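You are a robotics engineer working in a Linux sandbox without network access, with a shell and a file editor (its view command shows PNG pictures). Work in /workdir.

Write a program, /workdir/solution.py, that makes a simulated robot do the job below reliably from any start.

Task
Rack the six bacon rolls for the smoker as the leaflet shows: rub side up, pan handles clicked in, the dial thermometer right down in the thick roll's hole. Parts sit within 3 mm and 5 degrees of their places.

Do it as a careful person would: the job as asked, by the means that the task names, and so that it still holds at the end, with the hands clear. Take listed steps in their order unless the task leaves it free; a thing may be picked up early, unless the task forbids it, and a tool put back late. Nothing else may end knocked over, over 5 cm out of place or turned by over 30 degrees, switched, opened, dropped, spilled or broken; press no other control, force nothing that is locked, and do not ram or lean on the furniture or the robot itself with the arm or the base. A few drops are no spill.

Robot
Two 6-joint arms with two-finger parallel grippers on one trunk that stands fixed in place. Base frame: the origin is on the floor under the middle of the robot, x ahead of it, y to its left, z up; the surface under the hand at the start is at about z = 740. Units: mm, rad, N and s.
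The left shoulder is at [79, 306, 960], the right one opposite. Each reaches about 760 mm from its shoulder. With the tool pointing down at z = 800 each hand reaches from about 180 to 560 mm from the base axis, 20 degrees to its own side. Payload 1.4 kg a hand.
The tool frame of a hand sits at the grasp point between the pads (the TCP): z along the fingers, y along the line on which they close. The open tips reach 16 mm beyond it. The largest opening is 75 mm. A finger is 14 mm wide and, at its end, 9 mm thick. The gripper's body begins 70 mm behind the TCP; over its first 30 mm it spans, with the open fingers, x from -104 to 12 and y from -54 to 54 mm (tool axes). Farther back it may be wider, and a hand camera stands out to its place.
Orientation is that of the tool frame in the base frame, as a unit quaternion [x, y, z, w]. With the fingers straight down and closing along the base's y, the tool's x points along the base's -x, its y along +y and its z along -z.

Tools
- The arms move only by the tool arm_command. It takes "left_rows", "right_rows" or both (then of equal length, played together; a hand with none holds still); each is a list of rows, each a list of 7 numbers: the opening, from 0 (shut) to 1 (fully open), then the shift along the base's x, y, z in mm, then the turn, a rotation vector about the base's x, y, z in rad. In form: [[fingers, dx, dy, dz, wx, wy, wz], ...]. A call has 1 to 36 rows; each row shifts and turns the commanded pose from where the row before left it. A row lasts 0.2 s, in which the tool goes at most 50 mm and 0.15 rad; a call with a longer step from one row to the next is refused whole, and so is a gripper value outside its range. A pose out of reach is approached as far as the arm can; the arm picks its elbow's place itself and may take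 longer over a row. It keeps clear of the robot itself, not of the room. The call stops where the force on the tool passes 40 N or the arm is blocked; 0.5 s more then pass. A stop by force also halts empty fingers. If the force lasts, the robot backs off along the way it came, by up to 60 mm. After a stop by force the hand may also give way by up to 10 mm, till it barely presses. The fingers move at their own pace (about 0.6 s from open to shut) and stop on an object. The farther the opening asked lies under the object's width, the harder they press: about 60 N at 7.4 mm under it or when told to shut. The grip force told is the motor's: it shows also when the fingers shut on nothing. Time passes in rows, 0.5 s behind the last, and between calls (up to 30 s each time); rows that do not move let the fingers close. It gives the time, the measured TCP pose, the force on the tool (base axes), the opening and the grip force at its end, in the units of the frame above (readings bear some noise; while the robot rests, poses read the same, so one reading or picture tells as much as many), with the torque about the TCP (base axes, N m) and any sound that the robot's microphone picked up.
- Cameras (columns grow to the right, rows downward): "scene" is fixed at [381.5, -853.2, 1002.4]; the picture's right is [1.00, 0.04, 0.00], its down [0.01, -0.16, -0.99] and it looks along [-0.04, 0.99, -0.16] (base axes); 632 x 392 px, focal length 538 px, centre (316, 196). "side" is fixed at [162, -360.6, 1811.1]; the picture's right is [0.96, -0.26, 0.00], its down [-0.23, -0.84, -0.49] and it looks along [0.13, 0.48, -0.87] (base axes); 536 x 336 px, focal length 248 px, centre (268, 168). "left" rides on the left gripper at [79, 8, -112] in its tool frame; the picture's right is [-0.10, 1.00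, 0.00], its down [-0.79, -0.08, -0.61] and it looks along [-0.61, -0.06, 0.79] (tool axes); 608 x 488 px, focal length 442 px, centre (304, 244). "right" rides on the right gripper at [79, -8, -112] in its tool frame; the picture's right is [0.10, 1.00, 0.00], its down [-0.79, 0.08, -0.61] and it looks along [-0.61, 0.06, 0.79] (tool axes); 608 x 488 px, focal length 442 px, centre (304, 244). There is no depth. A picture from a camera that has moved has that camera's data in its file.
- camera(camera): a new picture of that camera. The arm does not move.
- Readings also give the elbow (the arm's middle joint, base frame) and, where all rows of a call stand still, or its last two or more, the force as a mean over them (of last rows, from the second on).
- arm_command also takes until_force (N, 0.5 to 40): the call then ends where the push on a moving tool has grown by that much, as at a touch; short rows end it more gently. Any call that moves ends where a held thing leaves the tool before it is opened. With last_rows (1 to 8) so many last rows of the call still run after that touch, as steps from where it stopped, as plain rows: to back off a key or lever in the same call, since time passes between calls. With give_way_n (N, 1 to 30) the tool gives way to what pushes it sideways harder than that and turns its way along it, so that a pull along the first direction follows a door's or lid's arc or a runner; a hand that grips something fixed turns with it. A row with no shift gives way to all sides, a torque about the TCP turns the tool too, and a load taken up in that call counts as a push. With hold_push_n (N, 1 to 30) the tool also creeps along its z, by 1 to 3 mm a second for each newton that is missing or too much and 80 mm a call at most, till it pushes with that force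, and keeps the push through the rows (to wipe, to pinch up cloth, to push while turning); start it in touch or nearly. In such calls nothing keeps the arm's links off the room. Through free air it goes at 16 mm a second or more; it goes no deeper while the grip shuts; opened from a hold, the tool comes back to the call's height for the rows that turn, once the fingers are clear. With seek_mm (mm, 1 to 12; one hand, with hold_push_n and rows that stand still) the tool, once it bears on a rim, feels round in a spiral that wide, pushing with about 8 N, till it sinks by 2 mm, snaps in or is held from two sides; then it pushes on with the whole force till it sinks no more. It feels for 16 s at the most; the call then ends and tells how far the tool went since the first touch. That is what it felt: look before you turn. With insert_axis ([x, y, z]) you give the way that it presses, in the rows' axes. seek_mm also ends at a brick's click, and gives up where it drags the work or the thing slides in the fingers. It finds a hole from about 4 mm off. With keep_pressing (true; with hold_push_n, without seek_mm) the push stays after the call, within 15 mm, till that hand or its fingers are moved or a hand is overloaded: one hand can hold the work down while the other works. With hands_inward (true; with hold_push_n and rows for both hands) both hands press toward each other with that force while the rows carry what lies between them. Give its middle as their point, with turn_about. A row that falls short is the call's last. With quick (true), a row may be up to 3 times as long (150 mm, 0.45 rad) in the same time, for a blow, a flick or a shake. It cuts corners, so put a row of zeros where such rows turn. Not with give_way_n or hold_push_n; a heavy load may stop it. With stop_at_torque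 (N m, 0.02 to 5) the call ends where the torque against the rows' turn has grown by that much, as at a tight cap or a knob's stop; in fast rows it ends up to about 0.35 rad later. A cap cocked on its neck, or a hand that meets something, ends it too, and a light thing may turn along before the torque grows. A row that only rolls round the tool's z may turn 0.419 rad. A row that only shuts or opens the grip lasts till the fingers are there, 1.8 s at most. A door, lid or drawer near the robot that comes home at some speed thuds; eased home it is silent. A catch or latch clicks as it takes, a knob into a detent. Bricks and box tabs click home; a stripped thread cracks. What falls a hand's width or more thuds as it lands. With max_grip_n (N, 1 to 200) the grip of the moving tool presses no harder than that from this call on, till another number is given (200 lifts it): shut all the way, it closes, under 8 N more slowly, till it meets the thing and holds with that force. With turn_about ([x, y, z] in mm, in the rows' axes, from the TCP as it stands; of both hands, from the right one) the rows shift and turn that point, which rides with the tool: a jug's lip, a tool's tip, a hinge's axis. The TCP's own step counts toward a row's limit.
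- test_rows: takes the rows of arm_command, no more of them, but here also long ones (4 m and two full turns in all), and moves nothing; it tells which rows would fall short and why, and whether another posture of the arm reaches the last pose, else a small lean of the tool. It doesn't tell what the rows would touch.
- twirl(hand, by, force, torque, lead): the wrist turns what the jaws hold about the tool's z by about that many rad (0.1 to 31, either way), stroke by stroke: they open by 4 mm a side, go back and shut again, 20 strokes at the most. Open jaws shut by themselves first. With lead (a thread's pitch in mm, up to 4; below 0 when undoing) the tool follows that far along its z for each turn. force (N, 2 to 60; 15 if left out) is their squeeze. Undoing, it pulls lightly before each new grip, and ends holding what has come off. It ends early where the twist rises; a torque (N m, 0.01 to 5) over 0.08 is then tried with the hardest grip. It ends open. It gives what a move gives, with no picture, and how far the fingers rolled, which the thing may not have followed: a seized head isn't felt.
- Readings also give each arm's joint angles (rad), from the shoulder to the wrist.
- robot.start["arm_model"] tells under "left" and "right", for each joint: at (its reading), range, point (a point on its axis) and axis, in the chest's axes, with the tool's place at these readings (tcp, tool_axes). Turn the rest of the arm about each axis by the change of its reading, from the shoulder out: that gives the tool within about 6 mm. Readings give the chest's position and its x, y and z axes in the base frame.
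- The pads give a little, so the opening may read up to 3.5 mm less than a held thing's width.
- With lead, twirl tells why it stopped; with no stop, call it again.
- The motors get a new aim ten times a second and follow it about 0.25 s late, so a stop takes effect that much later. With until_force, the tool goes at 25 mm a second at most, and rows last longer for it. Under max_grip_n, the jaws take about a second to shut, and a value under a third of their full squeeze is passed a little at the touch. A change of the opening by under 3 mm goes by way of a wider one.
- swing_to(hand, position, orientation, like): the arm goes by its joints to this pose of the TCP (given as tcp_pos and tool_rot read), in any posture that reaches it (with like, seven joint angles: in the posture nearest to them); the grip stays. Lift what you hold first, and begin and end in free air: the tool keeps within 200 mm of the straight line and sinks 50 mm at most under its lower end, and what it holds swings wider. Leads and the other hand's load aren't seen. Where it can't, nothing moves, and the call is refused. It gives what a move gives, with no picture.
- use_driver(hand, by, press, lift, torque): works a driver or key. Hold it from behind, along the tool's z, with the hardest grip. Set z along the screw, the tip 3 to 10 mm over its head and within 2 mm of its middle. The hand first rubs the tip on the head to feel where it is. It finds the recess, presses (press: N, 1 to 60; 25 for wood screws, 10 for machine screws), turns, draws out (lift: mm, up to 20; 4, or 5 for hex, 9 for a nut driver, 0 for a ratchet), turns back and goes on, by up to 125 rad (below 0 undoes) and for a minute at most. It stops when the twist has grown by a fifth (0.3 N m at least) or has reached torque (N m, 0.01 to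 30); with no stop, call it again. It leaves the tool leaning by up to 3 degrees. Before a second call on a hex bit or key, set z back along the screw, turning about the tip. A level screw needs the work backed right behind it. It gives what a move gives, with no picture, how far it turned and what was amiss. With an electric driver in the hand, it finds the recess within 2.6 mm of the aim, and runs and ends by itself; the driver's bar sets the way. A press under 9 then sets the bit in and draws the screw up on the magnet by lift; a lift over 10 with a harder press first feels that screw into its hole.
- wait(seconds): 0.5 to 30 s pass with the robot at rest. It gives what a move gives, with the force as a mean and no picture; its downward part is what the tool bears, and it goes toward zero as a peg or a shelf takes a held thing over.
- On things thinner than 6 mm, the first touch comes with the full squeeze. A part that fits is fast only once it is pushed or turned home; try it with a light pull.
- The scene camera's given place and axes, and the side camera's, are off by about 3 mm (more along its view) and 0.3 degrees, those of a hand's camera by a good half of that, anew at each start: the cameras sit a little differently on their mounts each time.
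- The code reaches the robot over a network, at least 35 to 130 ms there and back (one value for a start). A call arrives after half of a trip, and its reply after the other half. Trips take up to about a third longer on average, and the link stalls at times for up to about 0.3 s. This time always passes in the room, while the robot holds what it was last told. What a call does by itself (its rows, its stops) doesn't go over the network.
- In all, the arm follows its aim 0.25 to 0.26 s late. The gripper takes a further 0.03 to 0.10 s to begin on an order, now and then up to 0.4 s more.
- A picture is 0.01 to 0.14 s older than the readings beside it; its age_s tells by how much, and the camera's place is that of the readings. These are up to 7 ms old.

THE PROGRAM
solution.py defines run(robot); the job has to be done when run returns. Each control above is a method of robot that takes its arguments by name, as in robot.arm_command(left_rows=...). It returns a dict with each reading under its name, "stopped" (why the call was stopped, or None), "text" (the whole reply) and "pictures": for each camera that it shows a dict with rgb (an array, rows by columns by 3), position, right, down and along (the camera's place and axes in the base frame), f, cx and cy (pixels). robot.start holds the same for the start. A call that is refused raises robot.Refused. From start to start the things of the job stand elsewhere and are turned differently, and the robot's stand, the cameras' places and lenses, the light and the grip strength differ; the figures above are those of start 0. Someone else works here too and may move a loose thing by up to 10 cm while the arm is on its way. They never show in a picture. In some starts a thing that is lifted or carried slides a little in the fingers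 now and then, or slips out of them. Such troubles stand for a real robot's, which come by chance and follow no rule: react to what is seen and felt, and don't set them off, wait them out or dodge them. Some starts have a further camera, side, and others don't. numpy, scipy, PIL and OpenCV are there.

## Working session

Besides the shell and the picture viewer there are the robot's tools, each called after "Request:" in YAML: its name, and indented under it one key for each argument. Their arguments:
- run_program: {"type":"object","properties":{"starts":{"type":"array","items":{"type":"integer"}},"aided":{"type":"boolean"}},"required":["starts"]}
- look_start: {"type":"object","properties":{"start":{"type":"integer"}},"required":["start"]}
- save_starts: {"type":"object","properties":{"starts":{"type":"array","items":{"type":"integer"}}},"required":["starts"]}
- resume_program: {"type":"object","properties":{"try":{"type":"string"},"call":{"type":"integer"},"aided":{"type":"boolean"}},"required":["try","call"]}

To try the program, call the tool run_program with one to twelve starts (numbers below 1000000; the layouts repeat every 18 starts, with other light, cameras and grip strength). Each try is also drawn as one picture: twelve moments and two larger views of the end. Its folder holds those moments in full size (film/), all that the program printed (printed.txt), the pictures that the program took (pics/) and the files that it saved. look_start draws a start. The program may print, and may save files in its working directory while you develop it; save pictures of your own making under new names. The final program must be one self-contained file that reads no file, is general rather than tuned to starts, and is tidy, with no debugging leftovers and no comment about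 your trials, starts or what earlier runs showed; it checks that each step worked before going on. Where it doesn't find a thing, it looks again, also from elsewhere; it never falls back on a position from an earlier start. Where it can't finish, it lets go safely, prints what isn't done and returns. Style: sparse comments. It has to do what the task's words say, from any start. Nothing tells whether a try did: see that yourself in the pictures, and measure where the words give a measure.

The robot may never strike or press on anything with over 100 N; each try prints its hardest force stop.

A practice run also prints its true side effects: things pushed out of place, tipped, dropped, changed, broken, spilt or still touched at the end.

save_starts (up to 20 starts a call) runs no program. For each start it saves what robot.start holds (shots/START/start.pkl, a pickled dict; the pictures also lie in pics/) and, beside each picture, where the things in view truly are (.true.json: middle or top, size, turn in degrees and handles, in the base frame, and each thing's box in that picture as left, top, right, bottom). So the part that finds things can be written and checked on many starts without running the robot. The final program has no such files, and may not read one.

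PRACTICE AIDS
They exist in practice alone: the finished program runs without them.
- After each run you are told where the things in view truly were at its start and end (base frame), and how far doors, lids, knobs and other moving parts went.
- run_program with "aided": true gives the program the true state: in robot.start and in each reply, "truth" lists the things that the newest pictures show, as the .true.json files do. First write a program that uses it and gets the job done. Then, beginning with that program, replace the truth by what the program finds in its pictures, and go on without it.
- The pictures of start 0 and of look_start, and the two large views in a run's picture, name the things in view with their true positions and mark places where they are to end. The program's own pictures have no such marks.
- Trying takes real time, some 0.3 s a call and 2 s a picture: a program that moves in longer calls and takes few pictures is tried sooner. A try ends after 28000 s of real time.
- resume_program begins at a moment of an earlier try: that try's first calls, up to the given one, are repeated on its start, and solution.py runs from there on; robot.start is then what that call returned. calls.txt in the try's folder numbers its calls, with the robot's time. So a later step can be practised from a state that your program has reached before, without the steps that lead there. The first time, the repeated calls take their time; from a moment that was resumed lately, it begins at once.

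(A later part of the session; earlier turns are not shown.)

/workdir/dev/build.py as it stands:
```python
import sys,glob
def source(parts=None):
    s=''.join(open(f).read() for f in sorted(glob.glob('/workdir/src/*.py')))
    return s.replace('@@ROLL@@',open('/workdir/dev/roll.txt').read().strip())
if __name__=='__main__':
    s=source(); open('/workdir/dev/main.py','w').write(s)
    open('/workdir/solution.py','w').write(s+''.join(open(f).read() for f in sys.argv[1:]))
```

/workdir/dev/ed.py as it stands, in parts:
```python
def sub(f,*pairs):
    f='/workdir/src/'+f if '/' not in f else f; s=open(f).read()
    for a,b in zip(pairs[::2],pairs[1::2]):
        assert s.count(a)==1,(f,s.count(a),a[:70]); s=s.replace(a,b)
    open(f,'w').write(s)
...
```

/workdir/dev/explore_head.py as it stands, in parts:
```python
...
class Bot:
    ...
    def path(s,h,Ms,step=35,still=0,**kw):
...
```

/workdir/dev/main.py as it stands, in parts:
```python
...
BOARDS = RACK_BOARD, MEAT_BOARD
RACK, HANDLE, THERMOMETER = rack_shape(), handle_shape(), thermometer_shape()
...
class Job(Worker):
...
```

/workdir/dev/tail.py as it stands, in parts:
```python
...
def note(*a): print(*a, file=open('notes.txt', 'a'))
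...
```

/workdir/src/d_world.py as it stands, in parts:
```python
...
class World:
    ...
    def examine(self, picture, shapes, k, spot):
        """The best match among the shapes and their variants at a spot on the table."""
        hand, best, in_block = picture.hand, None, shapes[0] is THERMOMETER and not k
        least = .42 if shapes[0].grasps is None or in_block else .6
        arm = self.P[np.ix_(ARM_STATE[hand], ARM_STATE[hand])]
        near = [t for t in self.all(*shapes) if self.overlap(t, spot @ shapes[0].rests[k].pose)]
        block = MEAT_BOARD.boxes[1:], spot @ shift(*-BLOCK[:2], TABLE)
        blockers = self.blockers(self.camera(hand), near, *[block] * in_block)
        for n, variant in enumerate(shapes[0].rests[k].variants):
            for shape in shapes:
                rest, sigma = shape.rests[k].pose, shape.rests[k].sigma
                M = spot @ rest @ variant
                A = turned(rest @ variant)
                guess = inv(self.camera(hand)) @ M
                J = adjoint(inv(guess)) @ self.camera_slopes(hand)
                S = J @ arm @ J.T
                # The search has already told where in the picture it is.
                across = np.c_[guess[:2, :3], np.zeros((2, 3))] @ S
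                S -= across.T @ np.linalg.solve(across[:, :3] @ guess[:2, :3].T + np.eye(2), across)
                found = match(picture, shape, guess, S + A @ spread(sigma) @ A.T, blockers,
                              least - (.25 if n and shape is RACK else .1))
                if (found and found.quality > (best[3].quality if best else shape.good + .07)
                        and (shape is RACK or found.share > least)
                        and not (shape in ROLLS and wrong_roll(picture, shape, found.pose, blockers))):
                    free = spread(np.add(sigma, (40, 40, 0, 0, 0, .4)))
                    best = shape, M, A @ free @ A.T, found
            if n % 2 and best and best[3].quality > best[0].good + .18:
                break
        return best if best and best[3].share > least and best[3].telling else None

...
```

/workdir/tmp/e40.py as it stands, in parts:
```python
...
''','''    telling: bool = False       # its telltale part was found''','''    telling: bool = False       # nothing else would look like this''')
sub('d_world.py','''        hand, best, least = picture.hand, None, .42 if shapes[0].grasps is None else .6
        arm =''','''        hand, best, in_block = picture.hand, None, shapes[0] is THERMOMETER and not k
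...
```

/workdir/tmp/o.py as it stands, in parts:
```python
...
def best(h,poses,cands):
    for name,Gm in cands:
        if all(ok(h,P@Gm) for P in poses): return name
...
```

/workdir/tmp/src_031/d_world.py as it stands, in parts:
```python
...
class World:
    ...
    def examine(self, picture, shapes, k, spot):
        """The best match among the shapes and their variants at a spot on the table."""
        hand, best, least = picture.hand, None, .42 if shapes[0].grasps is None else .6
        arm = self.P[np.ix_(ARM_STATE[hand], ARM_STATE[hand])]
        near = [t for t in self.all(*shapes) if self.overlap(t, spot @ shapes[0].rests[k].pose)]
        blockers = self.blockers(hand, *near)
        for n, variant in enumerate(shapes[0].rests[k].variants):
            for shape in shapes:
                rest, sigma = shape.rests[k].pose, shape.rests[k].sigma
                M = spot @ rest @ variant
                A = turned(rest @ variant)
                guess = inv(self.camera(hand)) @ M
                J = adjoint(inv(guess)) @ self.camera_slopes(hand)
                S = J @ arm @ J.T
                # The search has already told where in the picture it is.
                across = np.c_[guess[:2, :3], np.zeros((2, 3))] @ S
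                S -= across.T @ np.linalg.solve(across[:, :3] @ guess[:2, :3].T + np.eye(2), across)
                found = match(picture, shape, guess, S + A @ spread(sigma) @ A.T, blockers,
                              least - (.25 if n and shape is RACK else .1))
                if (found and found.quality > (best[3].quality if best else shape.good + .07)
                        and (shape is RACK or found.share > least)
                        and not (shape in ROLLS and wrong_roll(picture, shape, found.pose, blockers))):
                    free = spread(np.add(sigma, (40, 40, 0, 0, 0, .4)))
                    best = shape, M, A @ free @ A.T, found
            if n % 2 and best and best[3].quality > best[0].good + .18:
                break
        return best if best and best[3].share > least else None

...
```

View /workdir/tmp/m.png

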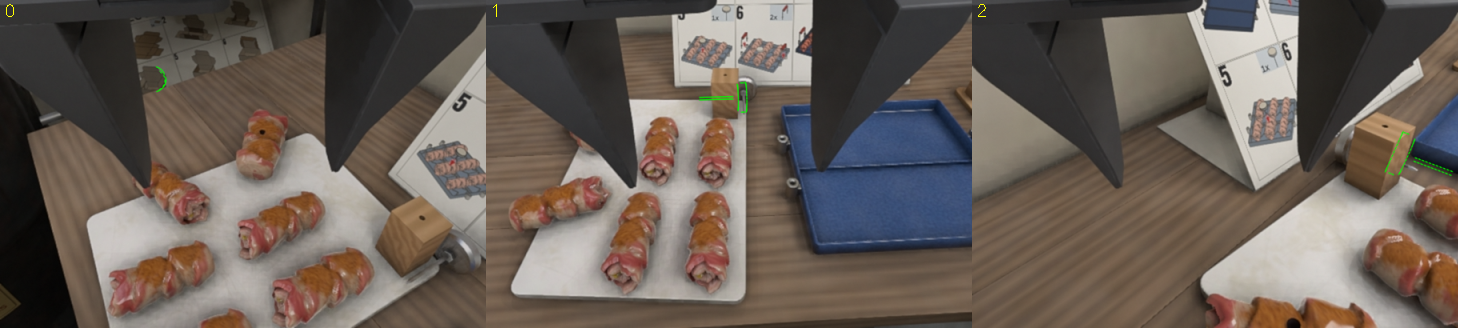

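```bash
cd /workdir && cat > tmp/e42.py <<'E'
import sys; sys.path.insert(0,'/workdir/dev')
from ed import sub,between
sub('d_world.py','''        least = .42 if shapes[0].grasps is None or in_block else .6
''','''        least = .34 if in_block else .42 if shapes[0] in BOARDS else .6
''','''                        and (shape is RACK or found.share > least)
''','''                        and (shape is RACK or found.share > least) and found.telling
''','''best[3].share > least and best[3].telling else None''','''best[3].share > least else None''')
E
python tmp/e42.py && python dev/build.py dev/tail.py
```

```text
(no output)
```

Request:
run_program:
  starts: [104,105,106,123,141,107]
  aided: true

```text
start 104: the program ran to its end; ended at 568 s after 307 calls; force stops 0; side effects: none; picture: runs/033_start104/film.png
truly, at the start (base frame, mm): blue drip pan middle [465.0, 42.0, 755.0], turned -90.0 degrees; wire cradle rack middle [372.0, -270.0, 763.0], turned -89.0 degrees; wire cradle rack middle [510.0, -266.0, 763.0], turned -89.0 degrees; slim bacon roll middle [341.0, 449.0, 768.0], turned 79.0 degrees; slim bacon roll middle [368.0, 363.0, 768.0], turned -95.0 degrees; slim bacon roll middle [368.0, 281.0, 768.0], turned -91.0 degrees; slim bacon roll middle [502.0, 276.0, 768.0], turned -94.0 degrees; slim bacon roll middle [507.0, 355.0, 768.0], turned -89.0 degrees; thick bacon roll middle [540.0, 522.0, 767.0], turned -57.0 degrees; dial meat thermometer middle [602.0, 265.0, 798.0], turned -92.0 degrees; red pan handle middle [604.0, -189.0, 795.0], turned 1.0 degrees; red pan handle middle [608.0, -339.0, 795.0], turned 1.0 degrees; rack board middle [470.0, -267.0, 758.0], turned -89.0 degrees; white meat board middle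 [470.0, 359.0, 780.0], turned -92.0 degrees
truly, at the end (base frame, mm): blue drip pan middle [465.0, 42.0, 755.0], turned -90.0 degrees; wire cradle rack middle [525.0, 43.0, 757.0], turned -90.0 degrees; wire cradle rack middle [405.0, 44.0, 757.0], turned 90.0 degrees; slim bacon roll middle [405.0, 121.0, 776.0], turned -90.0 degrees; slim bacon roll middle [526.0, 43.0, 776.0], turned -90.0 degrees; slim bacon roll middle [526.0, 121.0, 776.0], turned -89.0 degrees; slim bacon roll middle [525.0, -36.0, 776.0], turned -90.0 degrees; slim bacon roll middle [406.0, -34.0, 776.0], turned -90.0 degrees; thick bacon roll middle [405.0, 43.0, 781.0], turned -90.0 degrees; dial meat thermometer middle [406.0, 44.0, 810.0], turned -60.0 degrees; red pan handle middle [465.0, -97.0, 789.0], turned 90.0 degrees; red pan handle middle [465.0, 181.0, 789.0], turned 90.0 degrees; white meat board middle [470.0, 359.0, 780.0], turned -92.0 degrees; rack board middle [470.0, -267.0, 758.0], turned -89.0 degrees
far rack: something has moved

start 105: the program ran to its end; ended at 776 s after 399 calls; force stops 0; side effects: none; picture: runs/033_start105/film.png
truly, at the start (base frame, mm): blue drip pan middle [415.0, -8.0, 755.0], turned -90.0 degrees; wire cradle rack middle [320.0, -324.0, 763.0], turned -91.0 degrees; wire cradle rack middle [458.0, -328.0, 763.0], turned -91.0 degrees; slim bacon roll middle [361.0, 416.0, 768.0], turned 19.0 degrees; slim bacon roll middle [316.0, 317.0, 768.0], turned -98.0 degrees; slim bacon roll middle [312.0, 235.0, 768.0], turned -94.0 degrees; slim bacon roll middle [446.0, 224.0, 768.0], turned -97.0 degrees; slim bacon roll middle [454.0, 302.0, 768.0], turned -92.0 degrees; thick bacon roll middle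 [502.0, 415.0, 773.0], turned 132.0 degrees; dial meat thermometer middle [552.0, 178.0, 765.0], turned 86.0 degrees; red pan handle middle [556.0, -255.0, 795.0], turned -1.0 degrees; red pan handle middle [552.0, -405.0, 795.0], turned -1.0 degrees; rack board middle [418.0, -327.0, 758.0], turned -91.0 degrees; white meat board middle [418.0, 308.0, 780.0], turned -95.0 degrees
truly, at the end (base frame, mm): blue drip pan middle [415.0, -8.0, 755.0], turned -90.0 degrees; wire cradle rack middle [475.0, -9.0, 757.0], turned -90.0 degrees; wire cradle rack middle [354.0, -8.0, 757.0], turned -90.0 degrees; slim bacon roll middle [476.0, -86.0, 776.0], turned -90.0 degrees; slim bacon roll middle [475.0, 70.0, 776.0], turned -90.0 degrees; slim bacon roll middle [475.0, -8.0, 776.0], turned -90.0 degrees; slim bacon roll middle [354.0, 70.0, 776.0], turned -90.0 degrees; slim bacon roll middle [354.0, -85.0, 776.0], turned -89.0 degrees; thick bacon roll middle [354.0, -8.0, 781.0], turned -90.0 degrees; dial meat thermometer middle [353.0, -7.0, 810.0], turned -5.0 degrees; red pan handle middle [415.0, -147.0, 789.0], turned 90.0 degrees; red pan handle middle [415.0, 131.0, 789.0], turned 90.0 degrees; rack board middle [418.0, -327.0, 758.0], turned -91.0 degrees; white meat board middle [416.0, 308.0, 780.0], turned -95.0 degrees
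truly, parts that move: smoker lid turns from 0 (shut) to 102 (open) degrees: -0 at the start, -0 to -0 on the way, -0 at the end
far rack: it does not sit right

start 106: the program ran to its end; ended at 425 s after 213 calls; force stops 0; side effects: none; picture: runs/033_start106/film.png
truly, at the start (base frame, mm): blue drip pan middle [515.0, 92.0, 755.0], turned -90.0 degrees; wire cradle rack middle [415.0, -264.0, 763.0], turned -89.0 degrees; wire cradle rack middle [553.0, -262.0, 763.0], turned -89.0 degrees; slim bacon roll middle [397.0, 522.0, 767.0], turned 160.0 degrees; slim bacon roll middle [413.0, 392.0, 768.0], turned -90.0 degrees; slim bacon roll middle [420.0, 311.0, 768.0], turned -86.0 degrees; slim bacon roll middle [554.0, 317.0, 768.0], turned -89.0 degrees; slim bacon roll middle [552.0, 396.0, 768.0], turned -84.0 degrees; thick bacon roll middle [619.0, 575.0, 767.0], turned -103.0 degrees; dial meat thermometer middle [654.0, 314.0, 798.0], turned -87.0 degrees; red pan handle middle [647.0, -185.0, 795.0], turned 1.0 degrees; red pan handle middle [650.0, -335.0, 795.0], turned 1.0 degrees; white meat board middle [515.0, 397.0, 780.0], turned -87.0 degrees; rack board middle [513.0, -262.0, 758.0], turned -89.0 degrees
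truly, at the end (base frame, mm): blue drip pan middle [515.0, 92.0, 755.0], turned -90.0 degrees; wire cradle rack middle [415.0, -264.0, 763.0], turned -89.0 degrees; wire cradle rack middle [544.0, -318.0, 763.0], turned 91.0 degrees; slim bacon roll middle [397.0, 522.0, 767.0], turned 160.0 degrees; slim bacon roll middle [413.0, 392.0, 768.0], turned -90.0 degrees; slim bacon roll middle [420.0, 311.0, 768.0], turned -86.0 degrees; slim bacon roll middle [554.0, 317.0, 768.0], turned -89.0 degrees; slim bacon roll middle [552.0, 396.0, 768.0], turned -84.0 degrees; thick bacon roll middle [619.0, 575.0, 767.0], turned -103.0 degrees; dial meat thermometer middle [654.0, 314.0, 798.0], turned -87.0 degrees; red pan handle middle [647.0, -185.0, 795.0], turned 1.0 degrees; red pan handle middle [650.0, -335.0, 795.0], turned 1.0 degrees; white meat board middle [515.0, 397.0, 780.0], turned -87.0 degrees; rack board middle [513.0, -262.0, 758.0], turned -89.0 degrees
far rack: the hand met something
far rack: the hand met something
far rack: out of reach
far rack: the hand does not get there
far rack: the hand met something
far rack: the hand met something
far rack: the hand met something
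far rack: the hand met something
far rack: the hand met something
far rack: the hand met something
far rack: the hand met something
far rack: the hand met something
far rack: out of reach
Stopped: too many tries. Not done: far rack, near rack, far right roll, far middle roll, far left roll, near right roll, near left roll, thick roll, thermometer, left handle, right handle

start 123: the program ran to its end; ended at 764 s after 379 calls; force stops 0; side effects: none; picture: runs/033_start123/film.png
truly, at the start (base frame, mm): blue drip pan middle [415.0, -8.0, 755.0], turned -90.0 degrees; wire cradle rack middle [320.0, -324.0, 763.0], turned -91.0 degrees; wire cradle rack middle [458.0, -328.0, 763.0], turned -91.0 degrees; slim bacon roll middle [361.0, 416.0, 768.0], turned 19.0 degrees; slim bacon roll middle [316.0, 317.0, 768.0], turned -98.0 degrees; slim bacon roll middle [312.0, 235.0, 768.0], turned -94.0 degrees; slim bacon roll middle [446.0, 224.0, 768.0], turned -97.0 degrees; slim bacon roll middle [454.0, 302.0, 768.0], turned -92.0 degrees; thick bacon roll middle [502.0, 415.0, 773.0], turned 132.0 degrees; dial meat thermometer middle [552.0, 178.0, 765.0], turned 86.0 degrees; red pan handle middle [556.0, -255.0, 795.0], turned -1.0 degrees; red pan handle middle [552.0, -405.0, 795.0], turned -1.0 degrees; white meat board middle [418.0, 308.0, 780.0], turned -95.0 degrees; rack board middle [418.0, -327.0, 758.0], turned -91.0 degrees; leaflet middle [714.0, 82.0, 873.0], turned -93.0 degrees
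truly, at the end (base frame, mm): blue drip pan middle [415.0, -8.0, 755.0], turned -90.0 degrees; wire cradle rack middle [355.0, -8.0, 757.0], turned -90.0 degrees; wire cradle rack middle [475.0, -9.0, 757.0], turned -90.0 degrees; slim bacon roll middle [475.0, -86.0, 776.0], turned -90.0 degrees; slim bacon roll middle [355.0, 70.0, 776.0], turned -90.0 degrees; slim bacon roll middle [475.0, -9.0, 776.0], turned -90.0 degrees; slim bacon roll middle [354.0, -86.0, 776.0], turned -90.0 degrees; slim bacon roll middle [475.0, 71.0, 776.0], turned -90.0 degrees; thick bacon roll middle [355.0, -8.0, 781.0], turned -90.0 degrees; dial meat thermometer middle [353.0, -7.0, 810.0], turned -43.0 degrees; red pan handle middle [415.0, -147.0, 789.0], turned 90.0 degrees; red pan handle middle [415.0, 131.0, 789.0], turned 90.0 degrees; rack board middle [418.0, -327.0, 758.0], turned -91.0 degrees; white meat board middle [417.0, 308.0, 780.0], turned -95.0 degrees
truly, parts that move: brown takeout box right inner wall turns from 90 (shut) to 0 (open) degrees: 0 at the start, 0 to 0 on the way, 0 at the end; brown takeout box front wall turns from 90 (shut) to 0 (open) degrees: 0 at the start, 0 to 0 on the way, 0 at the end; brown takeout box right front ear turns from 90 (shut) to 0 (open) degrees: -0 at the start, -0 to -0 on the way, -0 at the end

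start 141: the program ran to its end; ended at 944 s after 412 calls; force stops 0; side effects: none; picture: runs/033_start141/film.png
truly, at the start (base frame, mm): blue drip pan middle [415.0, -8.0, 755.0], turned -90.0 degrees; wire cradle rack middle [320.0, -324.0, 763.0], turned -91.0 degrees; wire cradle rack middle [458.0, -328.0, 763.0], turned -91.0 degrees; slim bacon roll middle [361.0, 416.0, 768.0], turned 19.0 degrees; slim bacon roll middle [316.0, 317.0, 768.0], turned -98.0 degrees; slim bacon roll middle [312.0, 235.0, 768.0], turned -94.0 degrees; slim bacon roll middle [446.0, 224.0, 768.0], turned -97.0 degrees; slim bacon roll middle [454.0, 302.0, 768.0], turned -92.0 degrees; thick bacon roll middle [502.0, 415.0, 773.0], turned 132.0 degrees; dial meat thermometer middle [552.0, 178.0, 765.0], turned 86.0 degrees; red pan handle middle [556.0, -255.0, 795.0], turned -1.0 degrees; red pan handle middle [552.0, -405.0, 795.0], turned -1.0 degrees; rack board middle [418.0, -327.0, 758.0], turned -91.0 degrees; white meat board middle [418.0, 308.0, 780.0], turned -95.0 degrees
truly, at the end (base frame, mm): blue drip pan middle [415.0, -8.0, 755.0], turned -90.0 degrees; wire cradle rack middle [474.0, -8.0, 757.0], turned 90.0 degrees; wire cradle rack middle [354.0, -7.0, 757.0], turned 90.0 degrees; slim bacon roll middle [474.0, -86.0, 776.0], turned -90.0 degrees; slim bacon roll middle [355.0, 71.0, 776.0], turned -90.0 degrees; slim bacon roll middle [474.0, 70.0, 776.0], turned -90.0 degrees; slim bacon roll middle [475.0, -8.0, 776.0], turned -90.0 degrees; slim bacon roll middle [354.0, -85.0, 776.0], turned -90.0 degrees; thick bacon roll middle [354.0, -7.0, 781.0], turned -90.0 degrees; dial meat thermometer middle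 [353.0, -6.0, 810.0], turned -42.0 degrees; red pan handle middle [415.0, -147.0, 789.0], turned 90.0 degrees; red pan handle middle [415.0, 131.0, 789.0], turned 90.0 degrees; rack board middle [418.0, -327.0, 758.0], turned -91.0 degrees; white meat board middle [417.0, 308.0, 780.0], turned -95.0 degrees
truly, parts that move: smoker chimney cap turns from 0 (shut) to 100 (open) degrees: 100 at the start, 100 to 100 on the way, 100 at the end; smoker lid turns from 0 (shut) to 102 (open) degrees: -0 at the start, -0 to -0 on the way, -0 at the end
far rack: the rack slipped out

start 107: the program ran to its end; ended at 496 s after 309 calls; force stops 0; side effects: none; picture: runs/033_start107/film.png
truly, at the start (base frame, mm): blue drip pan middle [415.0, -8.0, 755.0], turned -90.0 degrees; wire cradle rack middle [329.0, -322.0, 763.0], turned -87.0 degrees; wire cradle rack middle [467.0, -315.0, 763.0], turned -87.0 degrees; slim bacon roll middle [359.0, 409.0, 768.0], turned -6.0 degrees; slim bacon roll middle [315.0, 304.0, 768.0], turned -98.0 degrees; slim bacon roll middle [311.0, 222.0, 768.0], turned -94.0 degrees; slim bacon roll middle [445.0, 211.0, 768.0], turned -97.0 degrees; slim bacon roll middle [453.0, 290.0, 768.0], turned -92.0 degrees; thick bacon roll middle [507.0, 400.0, 773.0], turned -166.0 degrees; dial meat thermometer middle [544.0, 195.0, 798.0], turned -95.0 degrees; red pan handle middle [560.0, -236.0, 795.0], turned 3.0 degrees; red pan handle middle [566.0, -386.0, 795.0], turned 3.0 degrees; rack board middle [427.0, -317.0, 758.0], turned -87.0 degrees; white meat board middle [417.0, 296.0, 780.0], turned -95.0 degrees
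truly, at the end (base frame, mm): blue drip pan middle [415.0, -8.0, 755.0], turned -90.0 degrees; wire cradle rack middle [475.0, -9.0, 757.0], turned -90.0 degrees; wire cradle rack middle [355.0, -9.0, 757.0], turned -90.0 degrees; slim bacon roll middle [475.0, -86.0, 776.0], turned -90.0 degrees; slim bacon roll middle [475.0, -8.0, 776.0], turned -90.0 degrees; slim bacon roll middle [475.0, 69.0, 776.0], turned -90.0 degrees; slim bacon roll middle [354.0, -87.0, 776.0], turned -90.0 degrees; slim bacon roll middle [354.0, 71.0, 776.0], turned -90.0 degrees; thick bacon roll middle [355.0, -9.0, 781.0], turned -90.0 degrees; dial meat thermometer middle [354.0, -10.0, 810.0], turned 145.0 degrees; red pan handle middle [415.0, -147.0, 789.0], turned 90.0 degrees; red pan handle middle [415.0, 131.0, 789.0], turned 90.0 degrees; rack board middle [427.0, -317.0, 758.0], turned -87.0 degrees; white meat board middle [417.0, 296.0, 780.0], turned -95.0 degrees
truly, parts that move: brown takeout box right front ear turns from 90 (shut) to 0 (open) degrees: -0 at the start, -0 to -0 on the way, -0 at the end; brown takeout box right inner wall turns from 90 (shut) to 0 (open) degrees: 0 at the start, 0 to 0 on the way, 0 at the end; brown takeout box front wall turns from 90 (shut) to 0 (open) degrees: 0 at the start, 0 to 0 on the way, 0 at the end; brown takeout box left inner wall turns from 90 (shut) to 0 (open) degrees: 0 at the start, 0 to 0 on the way, 0 at the end; brown takeout box left front ear turns from 90 (shut) to 0 (open) degrees: -0 at the start, -0 to -0 on the way, -0 at the end; brown takeout box left outer wall turns from 90 (shut) to 0 (open) degrees: 0 at the start, 0 to 0 on the way, 0 at the end
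far rack: it does not sit right
```

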